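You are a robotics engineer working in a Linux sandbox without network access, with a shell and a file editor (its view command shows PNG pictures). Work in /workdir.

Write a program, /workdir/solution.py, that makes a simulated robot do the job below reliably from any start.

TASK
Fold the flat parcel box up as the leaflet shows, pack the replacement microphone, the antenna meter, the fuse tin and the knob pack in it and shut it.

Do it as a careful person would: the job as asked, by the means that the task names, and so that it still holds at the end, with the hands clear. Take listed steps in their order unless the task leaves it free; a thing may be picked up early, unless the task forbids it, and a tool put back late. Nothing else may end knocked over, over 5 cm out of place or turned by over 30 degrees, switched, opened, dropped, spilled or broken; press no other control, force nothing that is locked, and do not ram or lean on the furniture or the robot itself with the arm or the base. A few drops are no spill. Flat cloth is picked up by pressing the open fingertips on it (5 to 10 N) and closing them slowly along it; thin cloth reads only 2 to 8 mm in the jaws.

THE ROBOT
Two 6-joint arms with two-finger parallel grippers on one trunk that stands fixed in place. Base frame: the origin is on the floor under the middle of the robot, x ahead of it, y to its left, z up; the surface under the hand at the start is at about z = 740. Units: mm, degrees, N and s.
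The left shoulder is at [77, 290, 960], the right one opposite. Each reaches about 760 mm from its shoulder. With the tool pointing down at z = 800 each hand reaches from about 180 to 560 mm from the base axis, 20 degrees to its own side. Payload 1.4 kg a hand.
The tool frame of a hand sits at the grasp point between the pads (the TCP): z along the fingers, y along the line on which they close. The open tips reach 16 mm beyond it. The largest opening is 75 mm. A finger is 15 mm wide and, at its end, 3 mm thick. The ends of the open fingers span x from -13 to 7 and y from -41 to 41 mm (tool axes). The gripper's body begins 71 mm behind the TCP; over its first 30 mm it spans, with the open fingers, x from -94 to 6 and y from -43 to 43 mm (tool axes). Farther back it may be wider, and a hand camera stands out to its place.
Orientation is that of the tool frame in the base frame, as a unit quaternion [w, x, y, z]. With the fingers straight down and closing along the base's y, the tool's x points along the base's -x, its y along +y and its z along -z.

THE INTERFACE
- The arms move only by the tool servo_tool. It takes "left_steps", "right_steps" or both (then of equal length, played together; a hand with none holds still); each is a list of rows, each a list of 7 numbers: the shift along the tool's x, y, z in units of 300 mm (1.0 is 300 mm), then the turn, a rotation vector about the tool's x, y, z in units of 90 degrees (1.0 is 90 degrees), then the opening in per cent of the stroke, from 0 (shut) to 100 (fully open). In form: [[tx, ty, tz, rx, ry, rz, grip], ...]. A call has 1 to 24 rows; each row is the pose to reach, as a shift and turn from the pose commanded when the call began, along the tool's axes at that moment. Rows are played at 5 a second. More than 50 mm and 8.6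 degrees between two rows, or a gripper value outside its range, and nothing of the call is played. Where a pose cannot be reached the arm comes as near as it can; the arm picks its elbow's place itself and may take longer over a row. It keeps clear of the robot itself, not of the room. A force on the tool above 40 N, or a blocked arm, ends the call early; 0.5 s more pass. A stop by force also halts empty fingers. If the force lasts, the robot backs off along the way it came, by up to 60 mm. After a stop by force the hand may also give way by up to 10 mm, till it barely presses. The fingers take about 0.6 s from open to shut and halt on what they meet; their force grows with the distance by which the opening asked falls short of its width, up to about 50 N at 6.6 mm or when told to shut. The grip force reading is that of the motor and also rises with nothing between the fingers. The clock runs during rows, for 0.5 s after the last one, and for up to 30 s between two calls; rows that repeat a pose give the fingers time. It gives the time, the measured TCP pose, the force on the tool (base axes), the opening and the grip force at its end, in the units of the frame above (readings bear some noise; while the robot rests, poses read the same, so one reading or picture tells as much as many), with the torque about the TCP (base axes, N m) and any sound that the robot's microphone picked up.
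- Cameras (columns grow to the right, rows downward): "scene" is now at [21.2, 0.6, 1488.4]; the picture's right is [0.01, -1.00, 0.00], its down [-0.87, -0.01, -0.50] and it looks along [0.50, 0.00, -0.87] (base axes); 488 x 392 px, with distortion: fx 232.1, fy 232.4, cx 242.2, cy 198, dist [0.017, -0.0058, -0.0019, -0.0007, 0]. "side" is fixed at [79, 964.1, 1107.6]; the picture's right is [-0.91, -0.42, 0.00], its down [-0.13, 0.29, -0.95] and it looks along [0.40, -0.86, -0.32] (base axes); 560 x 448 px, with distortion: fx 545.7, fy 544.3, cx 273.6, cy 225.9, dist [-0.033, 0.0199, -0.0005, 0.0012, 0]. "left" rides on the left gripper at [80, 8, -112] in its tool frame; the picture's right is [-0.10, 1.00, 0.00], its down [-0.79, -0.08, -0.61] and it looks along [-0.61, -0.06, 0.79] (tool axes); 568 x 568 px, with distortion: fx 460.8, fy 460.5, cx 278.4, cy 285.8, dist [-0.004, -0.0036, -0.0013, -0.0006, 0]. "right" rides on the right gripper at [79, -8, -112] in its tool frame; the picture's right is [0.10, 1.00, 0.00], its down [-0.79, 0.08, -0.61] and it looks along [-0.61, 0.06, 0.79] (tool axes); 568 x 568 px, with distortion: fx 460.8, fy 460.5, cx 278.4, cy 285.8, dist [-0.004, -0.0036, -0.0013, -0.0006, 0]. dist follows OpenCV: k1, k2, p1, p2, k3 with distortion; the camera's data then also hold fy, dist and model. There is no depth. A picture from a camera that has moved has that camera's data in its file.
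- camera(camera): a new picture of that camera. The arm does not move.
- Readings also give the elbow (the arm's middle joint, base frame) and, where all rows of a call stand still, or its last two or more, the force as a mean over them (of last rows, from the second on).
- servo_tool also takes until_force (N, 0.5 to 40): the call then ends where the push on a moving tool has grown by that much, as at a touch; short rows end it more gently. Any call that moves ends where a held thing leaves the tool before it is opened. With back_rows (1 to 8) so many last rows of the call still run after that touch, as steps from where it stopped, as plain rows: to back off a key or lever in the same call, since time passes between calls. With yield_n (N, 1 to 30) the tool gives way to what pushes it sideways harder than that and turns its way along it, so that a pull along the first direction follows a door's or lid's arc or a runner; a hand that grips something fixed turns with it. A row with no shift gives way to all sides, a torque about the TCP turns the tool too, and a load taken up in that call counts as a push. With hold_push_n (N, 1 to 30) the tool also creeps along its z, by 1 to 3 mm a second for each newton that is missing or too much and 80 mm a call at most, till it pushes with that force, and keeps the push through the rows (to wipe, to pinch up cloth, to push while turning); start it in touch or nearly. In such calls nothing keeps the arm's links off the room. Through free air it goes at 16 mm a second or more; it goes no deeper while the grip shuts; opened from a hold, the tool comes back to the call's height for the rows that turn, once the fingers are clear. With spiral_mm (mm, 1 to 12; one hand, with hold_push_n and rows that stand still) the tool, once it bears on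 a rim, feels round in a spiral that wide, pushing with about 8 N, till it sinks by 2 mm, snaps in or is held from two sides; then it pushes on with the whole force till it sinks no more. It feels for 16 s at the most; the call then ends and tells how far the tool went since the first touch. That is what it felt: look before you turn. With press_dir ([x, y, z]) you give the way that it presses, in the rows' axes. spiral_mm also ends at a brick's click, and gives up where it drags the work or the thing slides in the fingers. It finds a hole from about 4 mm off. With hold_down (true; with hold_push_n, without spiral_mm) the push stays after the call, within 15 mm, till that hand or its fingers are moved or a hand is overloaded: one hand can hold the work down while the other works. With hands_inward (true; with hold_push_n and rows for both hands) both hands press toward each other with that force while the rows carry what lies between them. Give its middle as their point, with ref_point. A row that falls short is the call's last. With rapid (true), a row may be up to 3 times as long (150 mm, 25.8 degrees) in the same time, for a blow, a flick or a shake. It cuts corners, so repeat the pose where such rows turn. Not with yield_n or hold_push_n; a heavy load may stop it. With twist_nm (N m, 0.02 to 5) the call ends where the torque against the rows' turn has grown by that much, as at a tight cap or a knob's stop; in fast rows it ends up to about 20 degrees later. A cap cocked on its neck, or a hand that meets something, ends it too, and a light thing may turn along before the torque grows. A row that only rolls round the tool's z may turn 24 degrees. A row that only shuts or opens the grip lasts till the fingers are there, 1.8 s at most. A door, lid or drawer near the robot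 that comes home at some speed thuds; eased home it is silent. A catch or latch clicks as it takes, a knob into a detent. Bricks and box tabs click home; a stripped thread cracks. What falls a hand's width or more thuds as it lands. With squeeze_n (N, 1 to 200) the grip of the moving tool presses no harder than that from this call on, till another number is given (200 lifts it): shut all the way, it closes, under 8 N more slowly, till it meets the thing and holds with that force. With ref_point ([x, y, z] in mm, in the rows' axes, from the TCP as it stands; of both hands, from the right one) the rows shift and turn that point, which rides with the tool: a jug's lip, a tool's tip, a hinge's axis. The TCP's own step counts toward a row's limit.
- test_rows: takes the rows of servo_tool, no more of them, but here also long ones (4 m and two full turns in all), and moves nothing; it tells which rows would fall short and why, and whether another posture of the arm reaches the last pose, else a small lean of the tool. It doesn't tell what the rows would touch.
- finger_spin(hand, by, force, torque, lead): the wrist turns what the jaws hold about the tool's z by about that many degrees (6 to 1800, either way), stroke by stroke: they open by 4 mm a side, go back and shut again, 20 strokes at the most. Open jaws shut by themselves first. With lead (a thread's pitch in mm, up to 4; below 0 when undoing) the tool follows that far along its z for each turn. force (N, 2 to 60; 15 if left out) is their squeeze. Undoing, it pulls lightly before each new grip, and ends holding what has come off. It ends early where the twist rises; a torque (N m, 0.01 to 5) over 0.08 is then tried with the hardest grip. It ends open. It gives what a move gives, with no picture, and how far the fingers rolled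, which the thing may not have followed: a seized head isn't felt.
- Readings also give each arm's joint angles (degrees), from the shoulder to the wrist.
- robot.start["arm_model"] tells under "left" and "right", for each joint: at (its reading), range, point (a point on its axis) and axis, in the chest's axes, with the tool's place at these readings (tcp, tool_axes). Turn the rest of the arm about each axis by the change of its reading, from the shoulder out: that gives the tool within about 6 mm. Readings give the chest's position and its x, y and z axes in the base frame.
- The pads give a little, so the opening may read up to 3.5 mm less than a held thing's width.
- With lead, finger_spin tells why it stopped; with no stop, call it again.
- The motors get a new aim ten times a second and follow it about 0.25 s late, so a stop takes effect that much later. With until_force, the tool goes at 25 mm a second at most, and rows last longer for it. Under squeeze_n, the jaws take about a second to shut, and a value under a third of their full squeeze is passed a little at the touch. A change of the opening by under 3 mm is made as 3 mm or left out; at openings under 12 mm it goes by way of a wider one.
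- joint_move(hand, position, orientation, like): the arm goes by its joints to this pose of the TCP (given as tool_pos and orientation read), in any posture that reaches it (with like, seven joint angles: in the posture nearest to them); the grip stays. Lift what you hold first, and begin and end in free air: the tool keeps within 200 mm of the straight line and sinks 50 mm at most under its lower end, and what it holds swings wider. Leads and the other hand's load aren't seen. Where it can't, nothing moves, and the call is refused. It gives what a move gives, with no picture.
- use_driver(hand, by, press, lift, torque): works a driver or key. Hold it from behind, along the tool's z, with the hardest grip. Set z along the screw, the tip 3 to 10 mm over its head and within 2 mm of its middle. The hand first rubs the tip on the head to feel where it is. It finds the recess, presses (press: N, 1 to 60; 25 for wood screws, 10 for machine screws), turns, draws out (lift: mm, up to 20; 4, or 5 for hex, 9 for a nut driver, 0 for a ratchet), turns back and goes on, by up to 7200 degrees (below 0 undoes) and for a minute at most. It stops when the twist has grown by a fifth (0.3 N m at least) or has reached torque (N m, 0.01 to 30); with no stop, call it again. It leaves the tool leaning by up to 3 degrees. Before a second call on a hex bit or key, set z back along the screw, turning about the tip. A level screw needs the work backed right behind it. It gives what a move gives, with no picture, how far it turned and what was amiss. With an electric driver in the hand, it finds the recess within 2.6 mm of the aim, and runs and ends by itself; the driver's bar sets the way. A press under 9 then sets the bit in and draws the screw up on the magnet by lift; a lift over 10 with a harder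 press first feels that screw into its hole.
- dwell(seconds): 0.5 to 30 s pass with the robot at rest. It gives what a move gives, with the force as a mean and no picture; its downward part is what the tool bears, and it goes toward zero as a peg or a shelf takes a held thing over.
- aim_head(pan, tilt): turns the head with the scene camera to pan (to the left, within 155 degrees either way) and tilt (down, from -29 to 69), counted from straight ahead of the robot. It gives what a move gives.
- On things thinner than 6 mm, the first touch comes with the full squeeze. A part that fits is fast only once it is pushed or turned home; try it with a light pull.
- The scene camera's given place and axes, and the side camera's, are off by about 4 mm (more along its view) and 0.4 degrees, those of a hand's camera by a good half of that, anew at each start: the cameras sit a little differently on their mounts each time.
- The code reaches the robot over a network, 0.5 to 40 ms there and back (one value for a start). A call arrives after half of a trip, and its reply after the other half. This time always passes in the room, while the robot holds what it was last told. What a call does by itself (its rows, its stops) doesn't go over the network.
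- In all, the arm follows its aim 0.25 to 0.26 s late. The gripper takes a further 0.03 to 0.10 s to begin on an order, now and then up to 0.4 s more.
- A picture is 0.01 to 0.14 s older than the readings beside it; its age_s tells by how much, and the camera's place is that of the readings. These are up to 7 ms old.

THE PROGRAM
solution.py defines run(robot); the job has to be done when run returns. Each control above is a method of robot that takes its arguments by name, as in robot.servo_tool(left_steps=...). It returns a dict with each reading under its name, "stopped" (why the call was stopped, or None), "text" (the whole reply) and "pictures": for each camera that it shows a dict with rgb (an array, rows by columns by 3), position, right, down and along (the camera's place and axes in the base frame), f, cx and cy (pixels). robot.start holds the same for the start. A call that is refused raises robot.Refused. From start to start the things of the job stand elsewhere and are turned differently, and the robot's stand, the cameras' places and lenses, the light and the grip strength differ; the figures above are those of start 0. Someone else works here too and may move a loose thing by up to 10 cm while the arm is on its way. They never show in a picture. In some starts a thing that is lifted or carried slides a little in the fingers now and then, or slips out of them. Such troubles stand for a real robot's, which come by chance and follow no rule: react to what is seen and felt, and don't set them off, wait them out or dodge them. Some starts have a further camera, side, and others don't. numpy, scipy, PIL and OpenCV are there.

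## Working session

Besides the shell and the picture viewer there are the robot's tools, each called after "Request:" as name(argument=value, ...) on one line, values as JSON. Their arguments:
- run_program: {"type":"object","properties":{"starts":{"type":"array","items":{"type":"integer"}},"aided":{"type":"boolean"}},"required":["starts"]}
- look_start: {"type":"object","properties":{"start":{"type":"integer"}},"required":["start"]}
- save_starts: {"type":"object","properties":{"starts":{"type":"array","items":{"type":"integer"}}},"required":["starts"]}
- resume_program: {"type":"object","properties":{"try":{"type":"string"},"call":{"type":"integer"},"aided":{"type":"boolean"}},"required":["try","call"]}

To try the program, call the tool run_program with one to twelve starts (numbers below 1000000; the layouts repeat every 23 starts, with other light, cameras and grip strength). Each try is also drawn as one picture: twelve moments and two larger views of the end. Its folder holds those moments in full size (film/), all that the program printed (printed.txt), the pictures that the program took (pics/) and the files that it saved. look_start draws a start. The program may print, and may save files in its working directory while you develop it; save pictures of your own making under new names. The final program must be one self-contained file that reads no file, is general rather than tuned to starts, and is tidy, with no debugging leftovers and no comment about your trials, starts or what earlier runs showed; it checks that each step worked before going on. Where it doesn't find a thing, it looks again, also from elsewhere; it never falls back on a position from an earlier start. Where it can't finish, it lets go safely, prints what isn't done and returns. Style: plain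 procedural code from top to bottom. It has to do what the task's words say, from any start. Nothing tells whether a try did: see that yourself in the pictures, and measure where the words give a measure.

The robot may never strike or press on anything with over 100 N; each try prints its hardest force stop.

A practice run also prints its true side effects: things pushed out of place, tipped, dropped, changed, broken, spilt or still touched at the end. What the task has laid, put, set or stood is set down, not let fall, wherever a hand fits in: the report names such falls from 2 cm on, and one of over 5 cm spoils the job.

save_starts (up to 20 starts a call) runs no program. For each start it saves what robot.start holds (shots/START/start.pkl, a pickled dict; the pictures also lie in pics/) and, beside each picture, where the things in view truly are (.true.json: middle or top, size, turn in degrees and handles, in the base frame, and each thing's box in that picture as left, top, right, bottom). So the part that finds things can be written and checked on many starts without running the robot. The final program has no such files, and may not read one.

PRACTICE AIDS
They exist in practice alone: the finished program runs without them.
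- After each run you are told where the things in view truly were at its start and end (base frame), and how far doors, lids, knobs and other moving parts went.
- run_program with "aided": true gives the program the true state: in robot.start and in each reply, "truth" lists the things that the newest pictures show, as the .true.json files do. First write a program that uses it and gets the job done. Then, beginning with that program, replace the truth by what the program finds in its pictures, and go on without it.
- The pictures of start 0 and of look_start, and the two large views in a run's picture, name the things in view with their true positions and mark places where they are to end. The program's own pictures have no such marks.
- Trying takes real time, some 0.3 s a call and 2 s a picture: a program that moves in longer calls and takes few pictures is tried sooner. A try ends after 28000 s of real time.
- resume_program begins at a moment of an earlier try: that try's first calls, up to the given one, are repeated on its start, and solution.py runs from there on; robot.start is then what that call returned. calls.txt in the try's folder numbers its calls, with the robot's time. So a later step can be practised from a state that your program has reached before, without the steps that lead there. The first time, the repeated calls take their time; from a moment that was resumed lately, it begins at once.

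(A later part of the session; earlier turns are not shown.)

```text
truly, at the start (base frame, mm): flat parcel box middle [435.0, 202.0, 741.0], turned 20.0 degrees; replacement microphone middle [411.0, -46.0, 752.0], turned -102.0 degrees; flat parcel box inside top [435.0, 203.0, 743.0], turned 20.0 degrees; antenna meter middle [361.0, -134.0, 751.0], turned 118.0 degrees; fuse tin middle [625.0, 14.0, 749.0], turned -126.0 degrees; knob pack middle [484.0, -162.0, 750.0], turned -65.0 degrees; flat parcel box left side middle [316.0, 157.0, 741.0], turned to 0.0 degrees (shut 90.0, open 0.0); flat parcel box left back ear middle [280.0, 256.0, 741.0], turned to 0.0 degrees (shut 90.0, open 0.0); flat parcel box back wall middle [397.0, 304.0, 741.0], turned to -0.0 degrees (shut 90.0, open 0.0); flat parcel box left front ear middle [353.0, 59.0, 741.0], turned to -0.0 degrees (shut 90.0, open 0.0); flat parcel box front wall middle [473.0, 99.0, 741.0], turned to -0.0 degrees (shut 90.0, open 0.0); flat parcel box wall top middle [485.0, 67.0, 741.0], turned to -0.0 degrees (shut 90.0, open 0.0); flat parcel box left lid wing middle [251.0, 366.0, 741.0], turned to 0.0 degrees (shut 90.0, open 0.0); flat parcel box inner wall middle [497.0, 35.0, 741.0], turned to -0.0 degrees (shut 90.0, open 0.0); flat parcel box right side middle [554.0, 246.0, 741.0], turned to -0.0 degrees (shut 90.0, open 0.0); flat parcel box lid middle [361.0, 403.0, 741.0], turned to -0.0 degrees (shut 90.0, open 0.0)
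truly, at the end (base frame, mm): flat parcel box middle [403.0, 70.0, 741.0], turned 5.0 degrees; replacement microphone middle [357.0, 41.0, 755.0], turned -85.0 degrees; flat parcel box inside top [403.0, 72.0, 743.0], turned 5.0 degrees; antenna meter middle [433.0, 104.0, 754.0], turned 94.0 degrees; fuse tin middle [349.0, 96.0, 752.0], turned -86.0 degrees; knob pack middle [453.0, 49.0, 753.0], turned -86.0 degrees; flat parcel box left back ear middle [329.0, 140.0, 772.0], turned to 89.5 degrees (shut 90.0, open 0.0); flat parcel box back wall middle [396.0, 150.0, 772.0], turned to 88.7 degrees (shut 90.0, open 0.0); flat parcel box right back ear middle [464.0, 151.0, 772.0], turned to 89.5 degrees (shut 90.0, open 0.0); flat parcel box left lid wing middle [310.0, 65.0, 779.0], turned to 88.8 degrees (shut 90.0, open 0.0); flat parcel box lid middle [402.0, 76.0, 802.0], turned to 91.3 degrees (shut 90.0, open 0.0); flat parcel box left side middle [306.0, 62.0, 772.0], turned to 89.3 degrees (shut 90.0, open 0.0)
truly, parts that move: flat parcel box left side turns from 90 (shut) to 0 (open) degrees: 0 at the start, 0 to 144.2 on the way, 89.3 at the end; flat parcel box left back ear turns from 90 (shut) to 0 (open) degrees: 0 at the start, -17.8 to 150.9 on the way, 89.5 at the end; flat parcel box back wall turns from 90 (shut) to 0 (open) degrees: -0 at the start, -1.7 to 90.4 on the way, 88.7 at the end; flat parcel box left front ear turns from 90 (shut) to 0 (open) degrees: -0 at the start, -17.6 to 152.2 on the way, 89.6 at the end; flat parcel box front wall turns from 90 (shut) to 0 (open) degrees: -0 at the start, -3.5 to 90.6 on the way, 89.6 at the end; flat parcel box wall top turns from 90 (shut) to 0 (open) degrees: -0 at the start, -0.9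 to 103.2 on the way, 84.6 at the end; flat parcel box left lid wing turns from 90 (shut) to 0 (open) degrees: 0 at the start, 0 to 153.8 on the way, 88.8 at the end; flat parcel box inner wall turns from 90 (shut) to 0 (open) degrees: -0 at the start, -0.5 to 108.7 on the way, 94.7 at the end

start 246: the program ran to its end; ended at 1392 s after 911 calls; force stops 0; side effects: none; picture: runs/069_start246/film.png
truly, at the start (base frame, mm): flat parcel box middle [411.0, 192.0, 741.0], turned -37.0 degrees; replacement microphone middle [301.0, -159.0, 752.0], turned -1.0 degrees; flat parcel box inside top [412.0, 194.0, 743.0], turned -37.0 degrees; antenna meter middle [329.0, -287.0, 751.0], turned -22.0 degrees; fuse tin middle [493.0, -176.0, 749.0], turned 46.0 degrees; knob pack middle [393.0, -62.0, 750.0], turned 59.0 degrees; flat parcel box wall top middle [325.0, 78.0, 741.0], turned to -0.0 degrees (shut 90.0, open 0.0); flat parcel box front wall middle [345.0, 105.0, 741.0], turned to -0.0 degrees (shut 90.0, open 0.0); flat parcel box inner wall middle [304.0, 51.0, 741.0], turned to -0.0 degrees (shut 90.0, open 0.0); flat parcel box left front ear middle [246.0, 185.0, 741.0], turned to -0.0 degrees (shut 90.0, open 0.0); flat parcel box right front ear middle [449.0, 32.0, 741.0], turned to -0.0 degrees (shut 90.0, open 0.0); flat parcel box left side middle [310.0, 269.0, 741.0], turned to -0.0 degrees (shut 90.0, open 0.0); flat parcel box right side middle [513.0, 116.0, 741.0], turned to -0.0 degrees (shut 90.0, open 0.0); flat parcel box back wall middle [477.0, 280.0, 741.0], turned to -0.0 degrees (shut 90.0, open 0.0); flat parcel box left back ear middle [373.0, 353.0, 741.0], turned to 0.0 degrees (shut 90.0,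 open 0.0); flat parcel box right back ear middle [576.0, 200.0, 741.0], turned to 0.0 degrees (shut 90.0, open 0.0)
truly, at the end (base frame, mm): flat parcel box middle [394.0, 73.0, 741.0], turned 5.0 degrees; replacement microphone middle [352.0, 49.0, 755.0], turned -83.0 degrees; flat parcel box inside top [394.0, 75.0, 743.0], turned 5.0 degrees; antenna meter middle [427.0, 108.0, 754.0], turned -83.0 degrees; fuse tin middle [338.0, 105.0, 752.0], turned 95.0 degrees; knob pack middle [444.0, 57.0, 753.0], turned 96.0 degrees; flat parcel box left back ear middle [320.0, 143.0, 772.0], turned to 89.6 degrees (shut 90.0, open 0.0); flat parcel box back wall middle [387.0, 152.0, 772.0], turned to 90.0 degrees (shut 90.0, open 0.0); flat parcel box right back ear middle [454.0, 155.0, 772.0], turned to 89.6 degrees (shut 90.0, open 0.0); flat parcel box left lid wing middle [301.0, 66.0, 779.0], turned to 88.6 degrees (shut 90.0, open 0.0); flat parcel box lid middle [393.0, 78.0, 802.0], turned to 90.3 degrees (shut 90.0, open 0.0); flat parcel box left side middle [297.0, 64.0, 772.0], turned to 89.2 degrees (shut 90.0, open 0.0)
truly, parts that move: flat parcel box wall top turns from 90 (shut) to 0 (open) degrees: -0 at the start, -0.2 to 104.6 on the way, 82.9 at the end; flat parcel box front wall turns from 90 (shut) to 0 (open) degrees: -0 at the start, -1 to 90.7 on the way, 89.6 at the end; flat parcel box inner wall turns from 90 (shut) to 0 (open) degrees: -0 at the start, -0.1 to 109.8 on the way, 96.4 at the end; flat parcel box left front ear turns from 90 (shut) to 0 (open) degrees: -0 at the start, -13.9 to 151 on the way, 89.6 at the end; flat parcel box right front ear turns from 90 (shut) to 0 (open) degrees: -0 at the start, -18.2 to 151.5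 on the way, 89.6 at the end; flat parcel box left side turns from 90 (shut) to 0 (open) degrees: -0 at the start, -0 to 142.9 on the way, 89.2 at the end; flat parcel box right side turns from 90 (shut) to 0 (open) degrees: -0 at the start, -0 to 144.5 on the way, 88.9 at the end; flat parcel box back wall turns from 90 (shut) to 0 (open) degrees: -0 at the start, -1.9 to 90.4 on the way, 90 at the end

start 247: the program ran to its end; ended at 1416 s after 925 calls; force stops 0; side effects: none; picture: runs/069_start247/film.png
truly, at the start (base frame, mm): flat parcel box middle [408.0, 230.0, 741.0], turned -30.0 degrees; replacement microphone middle [465.0, -121.0, 752.0], turned -152.0 degrees; flat parcel box inside top [408.0, 232.0, 743.0], turned -30.0 degrees; antenna meter middle [296.0, -94.0, 751.0], turned -171.0 degrees; fuse tin middle [469.0, -14.0, 749.0], turned 136.0 degrees; knob pack middle [585.0, -35.0, 750.0], turned 68.0 degrees; flat parcel box left front ear middle [245.0, 203.0, 741.0], turned to -0.0 degrees (shut 90.0, open 0.0); flat parcel box front wall middle [352.0, 135.0, 741.0], turned to -0.0 degrees (shut 90.0, open 0.0); flat parcel box wall top middle [335.0, 106.0, 741.0], turned to -0.0 degrees (shut 90.0, open 0.0); flat parcel box inner wall middle [318.0, 77.0, 741.0], turned to -0.0 degrees (shut 90.0, open 0.0); flat parcel box left side middle [298.0, 294.0, 741.0], turned to -0.0 degrees (shut 90.0, open 0.0); flat parcel box right front ear middle [464.0, 75.0, 741.0], turned to -0.0 degrees (shut 90.0, open 0.0); flat parcel box left back ear middle [351.0, 385.0, 741.0], turned to 0.0 degrees (shut 90.0, open 0.0); flat parcel box right side middle [517.0, 166.0, 741.0], turned to -0.0 degrees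 (shut 90.0, open 0.0); flat parcel box back wall middle [463.0, 325.0, 741.0], turned to -0.0 degrees (shut 90.0, open 0.0); flat parcel box right back ear middle [570.0, 257.0, 741.0], turned to 0.0 degrees (shut 90.0, open 0.0)
truly, at the end (base frame, mm): flat parcel box middle [391.0, 67.0, 741.0], turned 5.0 degrees; replacement microphone middle [358.0, 42.0, 755.0], turned 95.0 degrees; flat parcel box inside top [391.0, 68.0, 743.0], turned 5.0 degrees; antenna meter middle [422.0, 103.0, 754.0], turned 96.0 degrees; fuse tin middle [341.0, 93.0, 752.0], turned 95.0 degrees; knob pack middle [448.0, 47.0, 753.0], turned 94.0 degrees; flat parcel box left back ear middle [317.0, 136.0, 772.0], turned to 89.6 degrees (shut 90.0, open 0.0); flat parcel box back wall middle [384.0, 146.0, 772.0], turned to 89.4 degrees (shut 90.0, open 0.0); flat parcel box right back ear middle [451.0, 149.0, 772.0], turned to 89.6 degrees (shut 90.0, open 0.0); flat parcel box left lid wing middle [299.0, 60.0, 780.0], turned to 88.9 degrees (shut 90.0, open 0.0); flat parcel box lid middle [391.0, 72.0, 803.0], turned to 90.0 degrees (shut 90.0, open 0.0)
truly, parts that move: flat parcel box left front ear turns from 90 (shut) to 0 (open) degrees: -0 at the start, -13 to 152 on the way, 89.6 at the end; flat parcel box front wall turns from 90 (shut) to 0 (open) degrees: -0 at the start, -1.8 to 90.8 on the way, 89.6 at the end; flat parcel box wall top turns from 90 (shut) to 0 (open) degrees: -0 at the start, -0.2 to 105.9 on the way, 84.2 at the end; flat parcel box inner wall turns from 90 (shut) to 0 (open) degrees: -0 at the start, -0.4 to 109.5 on the way, 95.1 at the end; flat parcel box left side turns from 90 (shut) to 0 (open) degrees: -0 at the start, -0 to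 142.4 on the way, 89.2 at the end; flat parcel box right front ear turns from 90 (shut) to 0 (open) degrees: -0 at the start, -14 to 151.6 on the way, 89.6 at the end; flat parcel box left back ear turns from 90 (shut) to 0 (open) degrees: 0 at the start, -13.2 to 151.4 on the way, 89.6 at the end; flat parcel box right side turns from 90 (shut) to 0 (open) degrees: -0 at the start, -0 to 142.9 on the way, 88.9 at the end

start 248: the program ran to its end; ended at 1692 s after 1122 calls; force stops 0; side effects: none; picture: runs/069_start248/film.png
truly, at the start (base frame, mm): flat parcel box middle [472.0, 345.0, 741.0], turned -17.0 degrees; replacement microphone middle [359.0, 34.0, 752.0], turned 15.0 degrees; flat parcel box inside top [472.0, 347.0, 743.0], turned -17.0 degrees; antenna meter middle [470.0, -102.0, 751.0], turned -54.0 degrees; fuse tin middle [608.0, 115.0, 749.0], turned 3.0 degrees; knob pack middle [456.0, 4.0, 750.0], turned -49.0 degrees; flat parcel box left front ear middle [320.0, 282.0, 742.0], turned to 0.0 degrees (shut 90.0, open 0.0); flat parcel box left side middle [350.0, 382.0, 742.0], turned to 0.0 degrees (shut 90.0, open 0.0); flat parcel box front wall middle [440.0, 240.0, 741.0], turned to -0.0 degrees (shut 90.0, open 0.0); flat parcel box wall top middle [430.0, 208.0, 741.0], turned to 0.0 degrees (shut 90.0, open 0.0); flat parcel box left back ear middle [381.0, 483.0, 742.0], turned to 0.0 degrees (shut 90.0, open 0.0); flat parcel box inner wall middle [420.0, 176.0, 741.0], turned to 0.0 degrees (shut 90.0, open 0.0); flat parcel box back wall middle [504.0, 450.0, 742.0], turned to 0.0 degrees (shut 90.0, open 0.0); flat parcel box right front ear middle [563.0, 208.0, 742.0], turned to 0.0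 degrees (shut 90.0, open 0.0); flat parcel box right side middle [594.0, 308.0, 742.0], turned to 0.0 degrees (shut 90.0, open 0.0); flat parcel box left lid wing middle [425.0, 587.0, 742.0], turned to 0.0 degrees (shut 90.0, open 0.0)
truly, at the end (base frame, mm): flat parcel box middle [396.0, 66.0, 741.0], turned 4.0 degrees; replacement microphone middle [354.0, 38.0, 755.0], turned -86.0 degrees; flat parcel box inside top [395.0, 68.0, 743.0], turned 4.0 degrees; antenna meter middle [433.0, 100.0, 754.0], turned -86.0 degrees; fuse tin middle [341.0, 98.0, 752.0], turned 94.0 degrees; knob pack middle [440.0, 42.0, 753.0], turned -85.0 degrees; flat parcel box left back ear middle [323.0, 137.0, 772.0], turned to 89.5 degrees (shut 90.0, open 0.0); flat parcel box back wall middle [390.0, 146.0, 772.0], turned to 88.2 degrees (shut 90.0, open 0.0); flat parcel box right back ear middle [457.0, 147.0, 772.0], turned to 89.5 degrees (shut 90.0, open 0.0); flat parcel box left lid wing middle [303.0, 63.0, 777.0], turned to 88.7 degrees (shut 90.0, open 0.0); flat parcel box lid middle [395.0, 73.0, 801.0], turned to 93.2 degrees (shut 90.0, open 0.0); flat parcel box left side middle [299.0, 59.0, 772.0], turned to 89.5 degrees (shut 90.0, open 0.0)
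truly, parts that move: flat parcel box left front ear turns from 90 (shut) to 0 (open) degrees: 0 at the start, -17.1 to 149 on the way, 89.6 at the end; flat parcel box left side turns from 90 (shut) to 0 (open) degrees: 0 at the start, 0 to 144 on the way, 89.5 at the end; flat parcel box front wall turns from 90 (shut) to 0 (open) degrees: -0 at the start, -1.9 to 90.7 on the way, 89.6 at the end; flat parcel box wall top turns from 90 (shut) to 0 (open) degrees: 0 at the start, -1 to 102 on the way, 84.8 at the end; flat parcel box left back ear turns from 90 (shut) to 0 (open) degrees: 0 at the start, -17.3 to 151 on the way, 89.5 at the end; flat parcel box inner wall turns from 90 (shut) to 0 (open) degrees: 0 at the start, -1.7 to 110 on the way, 94.5 at the end; flat parcel box back wall turns from 90 (shut) to 0 (open) degrees: 0 at the start, -2 to 90.4 on the way, 88.2 at the end; flat parcel box right front ear turns from 90 (shut) to 0 (open) degrees: 0 at the start, -16.4 to 151.4 on the way, 89.6 at the end

start 249: the program ran to its end; ended at 1376 s after 897 calls; force stops 2, the hardest at 40 N; side effects: none; picture: runs/069_start249/film.png
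truly, at the start (base frame, mm): flat parcel box middle [337.0, 122.0, 741.0], turned -5.0 degrees; replacement microphone middle [326.0, -179.0, 752.0], turned 104.0 degrees; flat parcel box inside top [337.0, 124.0, 743.0], turned -5.0 degrees; antenna meter middle [265.0, -308.0, 751.0], turned -165.0 degrees; fuse tin middle [443.0, -199.0, 749.0], turned 58.0 degrees; knob pack middle [375.0, -291.0, 750.0], turned 132.0 degrees; flat parcel box front wall middle [328.0, 13.0, 741.0], turned to -0.0 degrees (shut 90.0, open 0.0); flat parcel box left front ear middle [202.0, 27.0, 741.0], turned to -0.0 degrees (shut 90.0, open 0.0); flat parcel box wall top middle [325.0, -21.0, 741.0], turned to -0.0 degrees (shut 90.0, open 0.0); flat parcel box left side middle [210.0, 132.0, 741.0], turned to 0.0 degrees (shut 90.0, open 0.0); flat parcel box inner wall middle [322.0, -54.0, 741.0], turned to -0.0 degrees (shut 90.0, open 0.0); flat parcel box right front ear middle [455.0, 7.0, 741.0], turned to -0.0 degrees (shut 90.0, open 0.0); flat parcel box left back ear middle [218.0, 237.0, 741.0], turned to 0.0 degrees (shut 90.0, open 0.0); flat parcel box back wall middle [345.0, 232.0, 741.0], turned to -0.0 degrees (shut 90.0, open 0.0); flat parcel box right side middle [463.0, 112.0, 741.0], turned to -0.0 degrees (shut 90.0, open 0.0); flat parcel box right back ear middle [472.0, 217.0, 741.0], turned to 0.0 degrees (shut 90.0, open 0.0)
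truly, at the end (base frame, mm): flat parcel box middle [384.0, 71.0, 741.0], turned 5.0 degrees; replacement microphone middle [344.0, 48.0, 755.0], turned 95.0 degrees; flat parcel box inside top [384.0, 72.0, 743.0], turned 5.0 degrees; antenna meter middle [422.0, 105.0, 754.0], turned -86.0 degrees; fuse tin middle [337.0, 105.0, 752.0], turned 93.0 degrees; knob pack middle [428.0, 48.0, 753.0], turned 96.0 degrees; flat parcel box left back ear middle [311.0, 141.0, 772.0], turned to 89.7 degrees (shut 90.0, open 0.0); flat parcel box back wall middle [377.0, 151.0, 772.0], turned to 88.0 degrees (shut 90.0, open 0.0); flat parcel box right back ear middle [445.0, 152.0, 772.0], turned to 89.7 degrees (shut 90.0, open 0.0); flat parcel box left lid wing middle [292.0, 67.0, 777.0], turned to 88.6 degrees (shut 90.0, open 0.0); flat parcel box lid middle [383.0, 78.0, 801.0], turned to 93.5 degrees (shut 90.0, open 0.0); flat parcel box left side middle [288.0, 62.0, 772.0], turned to 89.5 degrees (shut 90.0, open 0.0)
truly, parts that move: flat parcel box front wall turns from 90 (shut) to 0 (open) degrees: -0 at the start, -1.3 to 90.9 on the way, 89.6 at the end; flat parcel box left front ear turns from 90 (shut) to 0 (open) degrees: -0 at the start, -15.4 to 151.6 on the way, 89.6 at the end; flat parcel box wall top turns from 90 (shut) to 0 (open) degrees: -0 at the start, -0.2 to 98.1 on the way, 83 at the end; flat parcel box left side turns from 90 (shut) to 0 (open) degrees: 0 at the start, 0 to 143.5 on the way, 89.5 at the end; flat parcel box inner wall turns from 90 (shut) to 0 (open) degrees: -0 at the start, -0.1 to 108.2 on the way, 96.3 at the end; flat parcel box right front ear turns from 90 (shut) to 0 (open) degrees: -0 at the start, -12.4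 to 151.8 on the way, 89.6 at the end; flat parcel box left back ear turns from 90 (shut) to 0 (open) degrees: 0 at the start, -15.9 to 151.4 on the way, 89.7 at the end; flat parcel box back wall turns from 90 (shut) to 0 (open) degrees: -0 at the start, -1.6 to 88.6 on the way, 88 at the end

start 250: the program ran to its end; ended at 1486 s after 963 calls; force stops 1, the hardest at 40 N; side effects: none; picture: runs/069_start250/film.png
truly, at the start (base frame, mm): flat parcel box middle [494.0, 261.0, 741.0], turned -17.0 degrees; replacement microphone middle [440.0, -13.0, 752.0], turned 81.0 degrees; flat parcel box inside top [494.0, 262.0, 743.0], turned -17.0 degrees; antenna meter middle [474.0, -101.0, 751.0], turned -81.0 degrees; fuse tin middle [622.0, 25.0, 749.0], turned 106.0 degrees; knob pack middle [598.0, -119.0, 750.0], turned 23.0 degrees; flat parcel box left front ear middle [342.0, 197.0, 741.0], turned to -0.0 degrees (shut 90.0, open 0.0); flat parcel box front wall middle [462.0, 156.0, 741.0], turned to -0.0 degrees (shut 90.0, open 0.0); flat parcel box wall top middle [452.0, 123.0, 741.0], turned to -0.0 degrees (shut 90.0, open 0.0); flat parcel box inner wall middle [442.0, 92.0, 741.0], turned to -0.0 degrees (shut 90.0, open 0.0); flat parcel box left side middle [372.0, 298.0, 741.0], turned to 0.0 degrees (shut 90.0, open 0.0); flat parcel box left back ear middle [403.0, 399.0, 741.0], turned to 0.0 degrees (shut 90.0, open 0.0); flat parcel box right front ear middle [585.0, 123.0, 741.0], turned to -0.0 degrees (shut 90.0, open 0.0); flat parcel box back wall middle [526.0, 366.0, 741.0], turned to -0.0 degrees (shut 90.0, open 0.0); flat parcel box right side middle [615.0, 224.0, 741.0], turned to -0.0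 degrees (shut 90.0, open 0.0); flat parcel box right back ear middle [646.0, 324.0, 741.0], turned to 0.0 degrees (shut 90.0, open 0.0)
truly, at the end (base frame, mm): flat parcel box middle [388.0, 65.0, 741.0], turned 5.0 degrees; replacement microphone middle [351.0, 42.0, 755.0], turned 96.0 degrees; flat parcel box inside top [388.0, 67.0, 743.0], turned 5.0 degrees; antenna meter middle [426.0, 100.0, 754.0], turned -86.0 degrees; fuse tin middle [336.0, 93.0, 752.0], turned 95.0 degrees; knob pack middle [435.0, 47.0, 753.0], turned 95.0 degrees; flat parcel box left back ear middle [314.0, 135.0, 772.0], turned to 89.8 degrees (shut 90.0, open 0.0); flat parcel box back wall middle [380.0, 145.0, 772.0], turned to 88.0 degrees (shut 90.0, open 0.0); flat parcel box right back ear middle [448.0, 147.0, 772.0], turned to 89.8 degrees (shut 90.0, open 0.0); flat parcel box left lid wing middle [295.0, 60.0, 778.0], turned to 88.3 degrees (shut 90.0, open 0.0); flat parcel box lid middle [387.0, 73.0, 802.0], turned to 92.7 degrees (shut 90.0, open 0.0); flat parcel box left side middle [292.0, 56.0, 772.0], turned to 89.4 degrees (shut 90.0, open 0.0)
truly, parts that move: flat parcel box left front ear turns from 90 (shut) to 0 (open) degrees: -0 at the start, -16.6 to 151.7 on the way, 89.6 at the end; flat parcel box front wall turns from 90 (shut) to 0 (open) degrees: -0 at the start, -1.2 to 90.6 on the way, 89.6 at the end; flat parcel box wall top turns from 90 (shut) to 0 (open) degrees: -0 at the start, -0.2 to 103.5 on the way, 81.8 at the end; flat parcel box inner wall turns from 90 (shut) to 0 (open) degrees: -0 at the start, -0.3 to 109.6 on the way, 97.4 at the end; flat parcel box left side turns from 90 (shut) to 0 (open) degrees: 0 at the start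, 0 to 143.8 on the way, 89.4 at the end; flat parcel box left back ear turns from 90 (shut) to 0 (open) degrees: 0 at the start, -16.8 to 151.9 on the way, 89.8 at the end; flat parcel box right front ear turns from 90 (shut) to 0 (open) degrees: -0 at the start, -19.4 to 152 on the way, 89.6 at the end; flat parcel box back wall turns from 90 (shut) to 0 (open) degrees: -0 at the start, -1.9 to 89.2 on the way, 88 at the end

start 251: the program ran to its end; ended at 1522 s after 991 calls; force stops 0; side effects: none; picture: runs/069_start251/film.png
truly, at the start (base frame, mm): flat parcel box middle [363.0, 289.0, 741.0], turned 24.0 degrees; replacement microphone middle [476.0, -76.0, 752.0], turned -19.0 degrees; flat parcel box inside top [363.0, 290.0, 743.0], turned 24.0 degrees; antenna meter middle [313.0, -100.0, 751.0], turned -84.0 degrees; fuse tin middle [411.0, 14.0, 749.0], turned -178.0 degrees; knob pack middle [494.0, -179.0, 750.0], turned -142.0 degrees; flat parcel box left side middle [248.0, 236.0, 741.0], turned to 0.0 degrees (shut 90.0, open 0.0); flat parcel box front wall middle [409.0, 189.0, 741.0], turned to -0.0 degrees (shut 90.0, open 0.0); flat parcel box left front ear middle [291.0, 140.0, 741.0], turned to -0.0 degrees (shut 90.0, open 0.0); flat parcel box wall top middle [423.0, 158.0, 741.0], turned to -0.0 degrees (shut 90.0, open 0.0); flat parcel box inner wall middle [437.0, 128.0, 741.0], turned to -0.0 degrees (shut 90.0, open 0.0); flat parcel box left back ear middle [204.0, 332.0, 741.0], turned to 0.0 degrees (shut 90.0, open 0.0); flat parcel box back wall middle [318.0, 389.0, 741.0], turned to -0.0 degrees (shut 90.0, open 0.0); flat parcel box right side middle [479.0, 341.0, 741.0], turned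 to -0.0 degrees (shut 90.0, open 0.0); flat parcel box right front ear middle [523.0, 245.0, 741.0], turned to -0.0 degrees (shut 90.0, open 0.0); flat parcel box right back ear middle [436.0, 437.0, 741.0], turned to 0.0 degrees (shut 90.0, open 0.0)
truly, at the end (base frame, mm): flat parcel box middle [389.0, 68.0, 741.0], turned 5.0 degrees; replacement microphone middle [351.0, 44.0, 755.0], turned -86.0 degrees; flat parcel box inside top [389.0, 70.0, 743.0], turned 5.0 degrees; antenna meter middle [425.0, 105.0, 754.0], turned -85.0 degrees; fuse tin middle [339.0, 101.0, 752.0], turned 95.0 degrees; knob pack middle [435.0, 46.0, 753.0], turned -85.0 degrees; flat parcel box left back ear middle [316.0, 138.0, 772.0], turned to 89.6 degrees (shut 90.0, open 0.0); flat parcel box back wall middle [382.0, 147.0, 772.0], turned to 89.9 degrees (shut 90.0, open 0.0); flat parcel box right back ear middle [450.0, 150.0, 772.0], turned to 89.6 degrees (shut 90.0, open 0.0); flat parcel box left lid wing middle [297.0, 62.0, 778.0], turned to 89.3 degrees (shut 90.0, open 0.0); flat parcel box lid middle [389.0, 73.0, 802.0], turned to 90.6 degrees (shut 90.0, open 0.0); flat parcel box left side middle [293.0, 60.0, 772.0], turned to 89.3 degrees (shut 90.0, open 0.0)
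truly, parts that move: flat parcel box left side turns from 90 (shut) to 0 (open) degrees: 0 at the start, 0 to 143.4 on the way, 89.3 at the end; flat parcel box front wall turns from 90 (shut) to 0 (open) degrees: -0 at the start, -0.5 to 90.7 on the way, 89.6 at the end; flat parcel box left front ear turns from 90 (shut) to 0 (open) degrees: -0 at the start, -15.1 to 150.7 on the way, 89.6 at the end; flat parcel box wall top turns from 90 (shut) to 0 (open) degrees: -0 at the start, -0.4 to 105.5 on the way, 83.3 at the end; flat parcel box inner wall turns from 90 (shut) to 0 (open) degrees: -0 at the start, -0.9 to 108.7 on the way, 96 at the end; flat parcel box left back ear turns from 90 (shut) to 0 (open) degrees: 0 at the start, -15.4 to 151.4 on the way, 89.6 at the end; flat parcel box back wall turns from 90 (shut) to 0 (open) degrees: -0 at the start, -1.9 to 90.4 on the way, 89.9 at the end; flat parcel box right side turns from 90 (shut) to 0 (open) degrees: -0 at the start, -0 to 144.4 on the way, 88.9 at the end

start 252: the program ran to its end; ended at 1614 s after 1116 calls; force stops 0; side effects: none; picture: runs/069_start252/film.png
truly, at the start (base frame, mm): flat parcel box middle [443.0, 285.0, 741.0], turned 8.0 degrees; replacement microphone middle [441.0, -45.0, 752.0], turned 53.0 degrees; flat parcel box inside top [443.0, 287.0, 743.0], turned 8.0 degrees; antenna meter middle [555.0, -88.0, 751.0], turned 93.0 degrees; fuse tin middle [555.0, 22.0, 749.0], turned -171.0 degrees; knob pack middle [627.0, 59.0, 750.0], turned -15.0 degrees; flat parcel box left front ear middle [331.0, 164.0, 741.0], turned to -0.0 degrees (shut 90.0, open 0.0); flat parcel box left side middle [317.0, 268.0, 741.0], turned to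 -0.0 degrees (shut 90.0, open 0.0); flat parcel box front wall middle [457.0, 176.0, 741.0], turned to -0.0 degrees (shut 90.0, open 0.0); flat parcel box wall top middle [462.0, 142.0, 741.0], turned to -0.0 degrees (shut 90.0, open 0.0); flat parcel box inner wall middle [466.0, 109.0, 741.0], turned to -0.0 degrees (shut 90.0, open 0.0); flat parcel box left back ear middle [303.0, 373.0, 741.0], turned to 0.0 degrees (shut 90.0, open 0.0); flat parcel box back wall middle [428.0, 394.0, 741.0], turned to -0.0 degrees (shut 90.0, open 0.0); flat parcel box right front ear middle [582.0, 197.0, 741.0], turned to -0.0 degrees (shut 90.0, open 0.0); flat parcel box right side middle [569.0, 302.0, 741.0], turned to -0.0 degrees (shut 90.0, open 0.0); flat parcel box left lid wing middle [300.0, 486.0, 741.0], turned to 0.0 degrees (shut 90.0, open 0.0)
truly, at the end (base frame, mm): flat parcel box middle [392.0, 63.0, 741.0], turned 5.0 degrees; replacement microphone middle [349.0, 40.0, 755.0], turned 95.0 degrees; flat parcel box inside top [392.0, 65.0, 743.0], turned 5.0 degrees; antenna meter middle [424.0, 100.0, 754.0], turned 96.0 degrees; fuse tin middle [343.0, 92.0, 752.0], turned 97.0 degrees; knob pack middle [445.0, 43.0, 753.0], turned 96.0 degrees; flat parcel box left back ear middle [318.0, 133.0, 772.0], turned to 89.6 degrees (shut 90.0, open 0.0); flat parcel box back wall middle [384.0, 142.0, 772.0], turned to 89.8 degrees (shut 90.0, open 0.0); flat parcel box right back ear middle [452.0, 145.0, 772.0], turned to 89.6 degrees (shut 90.0, open 0.0)
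truly, parts that move: flat parcel box left front ear turns from 90 (shut) to 0 (open) degrees: -0 at the start, -13 to 152 on the way, 89.6 at the end; flat parcel box left side turns from 90 (shut) to 0 (open) degrees: -0 at the start, -0 to 142.4 on the way, 89.4 at the end; flat parcel box front wall turns from 90 (shut) to 0 (open) degrees: -0 at the start, -1.2 to 90.6 on the way, 89.6 at the end; flat parcel box wall top turns from 90 (shut) to 0 (open) degrees: -0 at the start, -0.6 to 108.2 on the way, 83.4 at the end; flat parcel box inner wall turns from 90 (shut) to 0 (open) degrees: -0 at the start, -0.5 to 107.4 on the way, 95.9 at the end; flat parcel box left back ear turns from 90 (shut) to 0 (open) degrees: 0 at the start, -13.2 to 151.7 on the way, 89.6 at the end; flat parcel box back wall turns from 90 (shut) to 0 (open) degrees: -0 at the start, -1.5 to 90.4 on the way, 89.8 at the end; flat parcel box right front ear turns from 90 (shut) to 0 (open) degrees: -0 at the start, -20.2 to 151.6 on the way, 89.6 at the end

start 313: the program ran to its end; ended at 1649 s after 1117 calls; force stops 0; side effects: none; picture: runs/069_start313/film.png
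truly, at the start (base frame, mm): flat parcel box middle [488.0, 291.0, 741.0], turned 19.0 degrees; replacement microphone middle [410.0, -54.0, 752.0], turned 62.0 degrees; flat parcel box inside top [488.0, 293.0, 743.0], turned 19.0 degrees; antenna meter middle [684.0, -102.0, 751.0], turned 68.0 degrees; fuse tin middle [649.0, 29.0, 749.0], turned -142.0 degrees; knob pack middle [546.0, 7.0, 750.0], turned -72.0 degrees; flat parcel box left side middle [368.0, 250.0, 741.0], turned to 0.0 degrees (shut 90.0, open 0.0); flat parcel box left front ear middle [402.0, 150.0, 741.0], turned to -0.0 degrees (shut 90.0, open 0.0); flat parcel box left back ear middle [334.0, 349.0, 741.0], turned to 0.0 degrees (shut 90.0, open 0.0); flat parcel box front wall middle [524.0, 187.0, 741.0], turned to -0.0 degrees (shut 90.0, open 0.0); flat parcel box wall top middle [535.0, 155.0, 741.0], turned to -0.0 degrees (shut 90.0, open 0.0); flat parcel box back wall middle [453.0, 395.0, 741.0], turned to -0.0 degrees (shut 90.0, open 0.0); flat parcel box inner wall middle [546.0, 124.0, 741.0], turned to -0.0 degrees (shut 90.0, open 0.0); flat parcel box left lid wing middle [308.0, 460.0, 741.0], turned to 0.0 degrees (shut 90.0, open 0.0); flat parcel box lid middle [419.0, 494.0, 741.0], turned to 0.0 degrees (shut 90.0, open 0.0); flat parcel box right side middle [609.0, 332.0, 741.0], turned to -0.0 degrees (shut 90.0, open 0.0)
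truly, at the end (base frame, mm): flat parcel box middle [384.0, 68.0, 741.0], turned 5.0 degrees; replacement microphone middle [347.0, 44.0, 755.0], turned 95.0 degrees; flat parcel box inside top [384.0, 69.0, 743.0], turned 5.0 degrees; antenna meter middle [421.0, 100.0, 754.0], turned 94.0 degrees; fuse tin middle [333.0, 96.0, 752.0], turned -85.0 degrees; knob pack middle [434.0, 49.0, 753.0], turned -85.0 degrees; flat parcel box left back ear middle [310.0, 137.0, 772.0], turned to 89.6 degrees (shut 90.0, open 0.0); flat parcel box back wall middle [377.0, 147.0, 772.0], turned to 90.0 degrees (shut 90.0, open 0.0); flat parcel box right back ear middle [444.0, 149.0, 772.0], turned to 89.6 degrees (shut 90.0, open 0.0); flat parcel box left lid wing middle [292.0, 61.0, 777.0], turned to 88.3 degrees (shut 90.0, open 0.0); flat parcel box lid middle [384.0, 73.0, 801.0], turned to 91.4 degrees (shut 90.0, open 0.0); flat parcel box left side middle [288.0, 59.0, 772.0], turned to 89.4 degrees (shut 90.0, open 0.0)
truly, parts that move: flat parcel box left side turns from 90 (shut) to 0 (open) degrees: 0 at the start, 0 to 143.9 on the way, 89.4 at the end; flat parcel box left front ear turns from 90 (shut) to 0 (open) degrees: -0 at the start, -16.8 to 152.2 on the way, 89.6 at the end; flat parcel box left back ear turns from 90 (shut) to 0 (open) degrees: 0 at the start, -17 to 152 on the way, 89.6 at the end; flat parcel box front wall turns from 90 (shut) to 0 (open) degrees: -0 at the start, -2.3 to 90.7 on the way, 89.6 at the end; flat parcel box wall top turns from 90 (shut) to 0 (open) degrees: -0 at the start, -0.5 to 105.4 on the way, 82.7 at the end; flat parcel box back wall turns from 90 (shut) to 0 (open) degrees: -0 at the start, -1.8 to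 90.4 on the way, 90 at the end; flat parcel box inner wall turns from 90 (shut) to 0 (open) degrees: -0 at the start, -0.4 to 108.9 on the way, 96.6 at the end; flat parcel box left lid wing turns from 90 (shut) to 0 (open) degrees: 0 at the start, -0.3 to 153.2 on the way, 88.3 at the end
```

```bash
cd /workdir; ls runs/069_start243/pics/*.png | xargs -n1 basename | tr '\n' ' '; echo; awk '{print $1":"$2":"substr($4,1,4)}' runs/069_start243/calls.txt | tr '\n' ' ' | cut -c1-6000
```

```text
000_left.png 000_right.png 000_scene.png 000_side.png 003_scene.png 009_left.png 014_left.png 019_left.png 024_left.png 028_left.png 031_left.png 035_left.png 046_right.png 054_right.png 059_right.png 063_right.png 068_right.png 073_right.png 077_right.png 081_scene.png 083_scene.png 094_right.png 128_right.png 132_scene.png 141_right.png 157_scene.png 160_scene.png 167_right.png 181_scene.png 184_scene.png 191_right.png 205_scene.png 208_scene.png 214_right.png 228_scene.png 231_scene.png 237_right.png 253_scene.png 256_scene.png 262_right.png 276_scene.png 279_scene.png 285_right.png 298_scene.png 301_scene.png 306_right.png 321_scene.png 324_scene.png 330_right.png 343_scene.png 346_scene.png 352_right.png 366_scene.png 369_scene.png 375_right.png 389_scene.png 392_scene.png 397_right.png 411_scene.png 414_scene.png 420_right.png 436_scene.png 
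1:3.4:serv 2:4.4:aim_ 3:4.4:came 4:5.9:serv 5:6.7:serv 6:7.6:serv 7:8.5:serv 8:9.4:serv 9:9.4:came 10:12.7:serv 11:13.4:serv 12:14.3:serv 13:14.4:came 14:16.6:serv 15:17.4:serv 16:18.3:serv 17:18.3:came 18:22.8:serv 19:23.5:serv 20:24.4:serv 21:24.4:came 22:28.3:serv 23:29.1:serv 24:29.1:came 25:31.8:serv 26:32.5:serv 27:32.5:came 28:37.0:serv 29:37.8:serv 30:37.8:came 31:40.0:serv 32:44.5:serv 33:46.2:serv 34:47.0:serv 35:47.9:serv 36:48.8:serv 37:49.8:serv 38:50.7:serv 39:50.7:came 40:54.6:serv 41:55.3:serv 42:56.2:serv 43:57.1:serv 44:58.1:serv 45:59.0:serv 46:59.0:came 47:63.5:serv 48:64.2:serv 49:65.2:serv 50:65.2:came 51:69.2:serv 52:70.0:serv 53:70.0:came 54:74.6:serv 55:75.3:serv 56:76.3:serv 57:76.3:came 58:79.6:serv 59:80.3:serv 60:81.3:serv 61:81.3:came 62:86.1:serv 63:86.8:serv 64:86.8:came 65:92.2:serv 66:94.0:serv 67:94.0:came 68:95.0:aim_ 69:95.0:came 70:98.5:aim_ 71:103.5:serv 72:105.2:serv 73:106.0:serv 74:106.9:serv 75:107.9:serv 76:108.8:serv 77:109.8:serv 78:109.8:came 79:111.3:serv 80:112.0:serv 81:113.0:serv 82:114.8:serv 83:117.5:serv 84:118.8:serv 85:120.2:serv 86:124.7:serv 87:125.6:serv 88:126.3:serv 89:127.3:serv 90:128.2:serv 91:129.1:serv 92:130.1:serv 93:130.8:serv 94:131.5:serv 95:132.4:serv 96:133.3:serv 97:134.3:serv 98:135.2:serv 99:136.1:serv 100:137.7:serv 101:138.4:serv 102:139.7:serv 103:141.0:serv 104:142.2:serv 105:143.1:serv 106:143.8:serv 107:144.8:serv 108:144.8:came 109:149.6:serv 110:150.6:aim_ 111:150.6:came 112:153.9:aim_ 113:159.7:serv 114:163.6:serv 115:164.4:serv 116:165.3:serv 117:166.2:serv 118:167.2:serv 119:167.2:came 120:168.7:serv 121:169.5:serv 122:170.4:serv 123:171.5:serv 124:173.2:serv 125:174.8:serv 126:179.1:serv 127:180.3:serv 128:181.4:serv 129:186.0:serv 130:188.7:serv 131:189.8:aim_ 132:189.8:came 133:193.5:aim_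 134:194.5:aim_ 135:194.6:came 136:198.1:aim_ 137:203.8:serv 138:206.9:serv 139:207.6:serv 140:208.5:serv 141:208.6:came 142:210.1:serv 143:210.8:serv 144:211.8:serv 145:212.9:serv 146:214.7:serv 147:216.2:serv 148:220.3:serv 149:221.5:serv 150:222.6:serv 151:227.2:serv 152:230.0:serv 153:231.0:aim_ 154:231.0:came 155:234.6:aim_ 156:235.6:aim_ 157:235.6:came 158:239.3:aim_ 159:245.1:serv 160:248.0:serv 161:248.7:serv 162:249.7:serv 163:249.7:came 164:251.2:serv 165:252.0:serv 166:252.9:serv 167:254.0:serv 168:255.8:serv 169:257.3:serv 170:261.5:serv 171:262.6:serv 172:263.7:serv 173:268.3:serv 174:271.1:serv 175:272.2:aim_ 176:272.2:came 177:275.7:aim_ 178:276.7:aim_ 179:276.8:came 180:280.2:aim_ 181:285.9:serv 182:288.8:serv 183:289.5:serv 184:290.4:serv 185:290.4:came 186:292.0:serv 187:292.7:serv 188:293.9:serv 189:295.6:serv 190:297.1:serv 191:301.5:serv 192:302.6:serv 193:303.8:serv 194:308.3:serv 195:311.1:serv 196:312.1:aim_ 197:312.1:came 198:315.6:aim_ 199:316.6:aim_ 200:316.6:came 201:320.1:aim_ 202:325.8:serv 203:328.5:serv 204:329.2:serv 205:330.1:serv 206:330.1:came 207:331.7:serv 208:332.4:serv 209:333.4:serv 210:334.3:serv 211:335.4:serv 212:337.2:serv 213:338.7:serv 214:343.0:serv 215:344.4:serv 216:345.5:serv 217:350.1:serv 218:352.8:serv 219:353.8:aim_ 220:353.9:came 221:357.3:aim_ 222:358.3:aim_ 223:358.3:came 224:361.9:aim_ 225:367.7:serv 226:370.2:serv 227:371.0:serv 228:371.9:serv 229:371.9:came 230:373.5:serv 231:374.2:serv 232:375.1:serv 233:376.4:serv 234:378.2:serv 235:379.7:serv 236:384.1:serv 237:385.2:serv 238:386.4:serv 239:391.1:serv 240:393.9:serv 241:394.9:aim_ 242:394.9:came 243:398.3:aim_ 244:399.3:aim_ 245:399.4:came 246:402.8:aim_ 247:408.6:serv 248:411.1:serv 249:411.9:serv 250:412.8:serv 251:412.8:came 252:414.4:serv 253:415.1:serv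 254:416.3:serv 255:418.0:serv 256:419.5:serv 257:423.7:serv 258:424.8:serv 259:426.0:serv 260:430.6:serv 261:433.3:serv 262:434.3:aim_ 263:434.3:came 264:437.9:aim_ 265:438.9:aim_ 266:438.9:came 267:442.8:aim_ 268:448.4:serv 269:450.9:serv 270:451.6:serv 271:451.6:came 272:453.2:serv 273:453.9:serv 274:454.9:serv 275:455.8:serv 276:456.9:serv 277:458.6:serv 278:460.2:serv 279:464.5:serv 280:465.7:serv 281:466.8:serv 282:471.4:serv 283:474.3:serv 284:475.4:aim_ 285:475.4:came 286:479.2:aim_ 287:480.2:aim_ 288:480.2:came 289:483.9:aim_ 290:489.5:serv 291:492.0:serv 292:492.8:serv 293:493.7:serv 294:493.7:came 295:495.3:serv 296:496.0:serv 297:497.2:serv 298:498.9:serv 299:500.4:serv 300:504.8:serv 301:505.9:serv 302:507.1:serv 303:511.7:serv 304:514.4:serv 305:515.5:aim_ 306:515.5:came 307:518.7:aim_ 308:519.7:aim_ 309:519.8:came 310:523.2:aim_ 311:529.0:serv 312:531.5:serv 313:532.3:serv 314:533.2:serv 315:533.2:came 316:534.8:serv 317:535.5:serv 318:536.4:serv 319:537.5:serv 320:539.3:serv 321:540.9:serv 322:545.1:serv 323:546.2:serv 324:547.3:serv 325:552.0:serv 326:554.8:serv 327:555.8:aim_ 328:555.8:came 329:559.2:aim_ 330:560.3:aim_ 331:560.3:came 332:564.1:aim_ 333:569.7:serv 334:572.2:serv 335:573.0:serv 336:573.9:serv 337:573.9:came 338:575.4:serv 339:576.1:serv 340:577.1:serv 341:578.4:serv 342:580.1:serv 343:581.6:serv 344:586.1:serv 345:587.2:serv 346:588.4:serv 347:593.0:serv 348:595.8:serv 349:596.8:aim_ 350:596.8:came 351:600.3:aim_ 352:601.3:aim_ 353:601.3:came 354:604.8:aim_ 355:610.5:serv 356:613.1:serv 357:613.8:serv 358:613.8:came 359:615.4:serv 360:616.1:serv 361:617.0:serv 362:618.5:serv 363:620.2:serv 364:621.7:serv 365:625.9:serv 366:627.0:serv 367:628.3:serv 368:632.9:serv 369:635.4:serv 370:636.4:aim_ 371:636.5:came 372:639.9:aim_ 373:640.9:aim_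 374:640.9:came 375:644.4:aim_ 376:650.0:serv 377:652.1:serv 378:652.8:serv 379:653.7:serv 380:653.7:came 381:655.3:serv 382:656.0:serv 383:656.9:serv 384:657.8:serv 385:658.8:serv 386:659.9:serv 387:661.6:serv 388:663.2:serv 389:667.3:serv 390:668.4:serv 391:669.6:serv 392:674.2:serv 393:676.7:serv 394:677.7:aim_ 395:677.7:came 396:680.8:aim_ 
```

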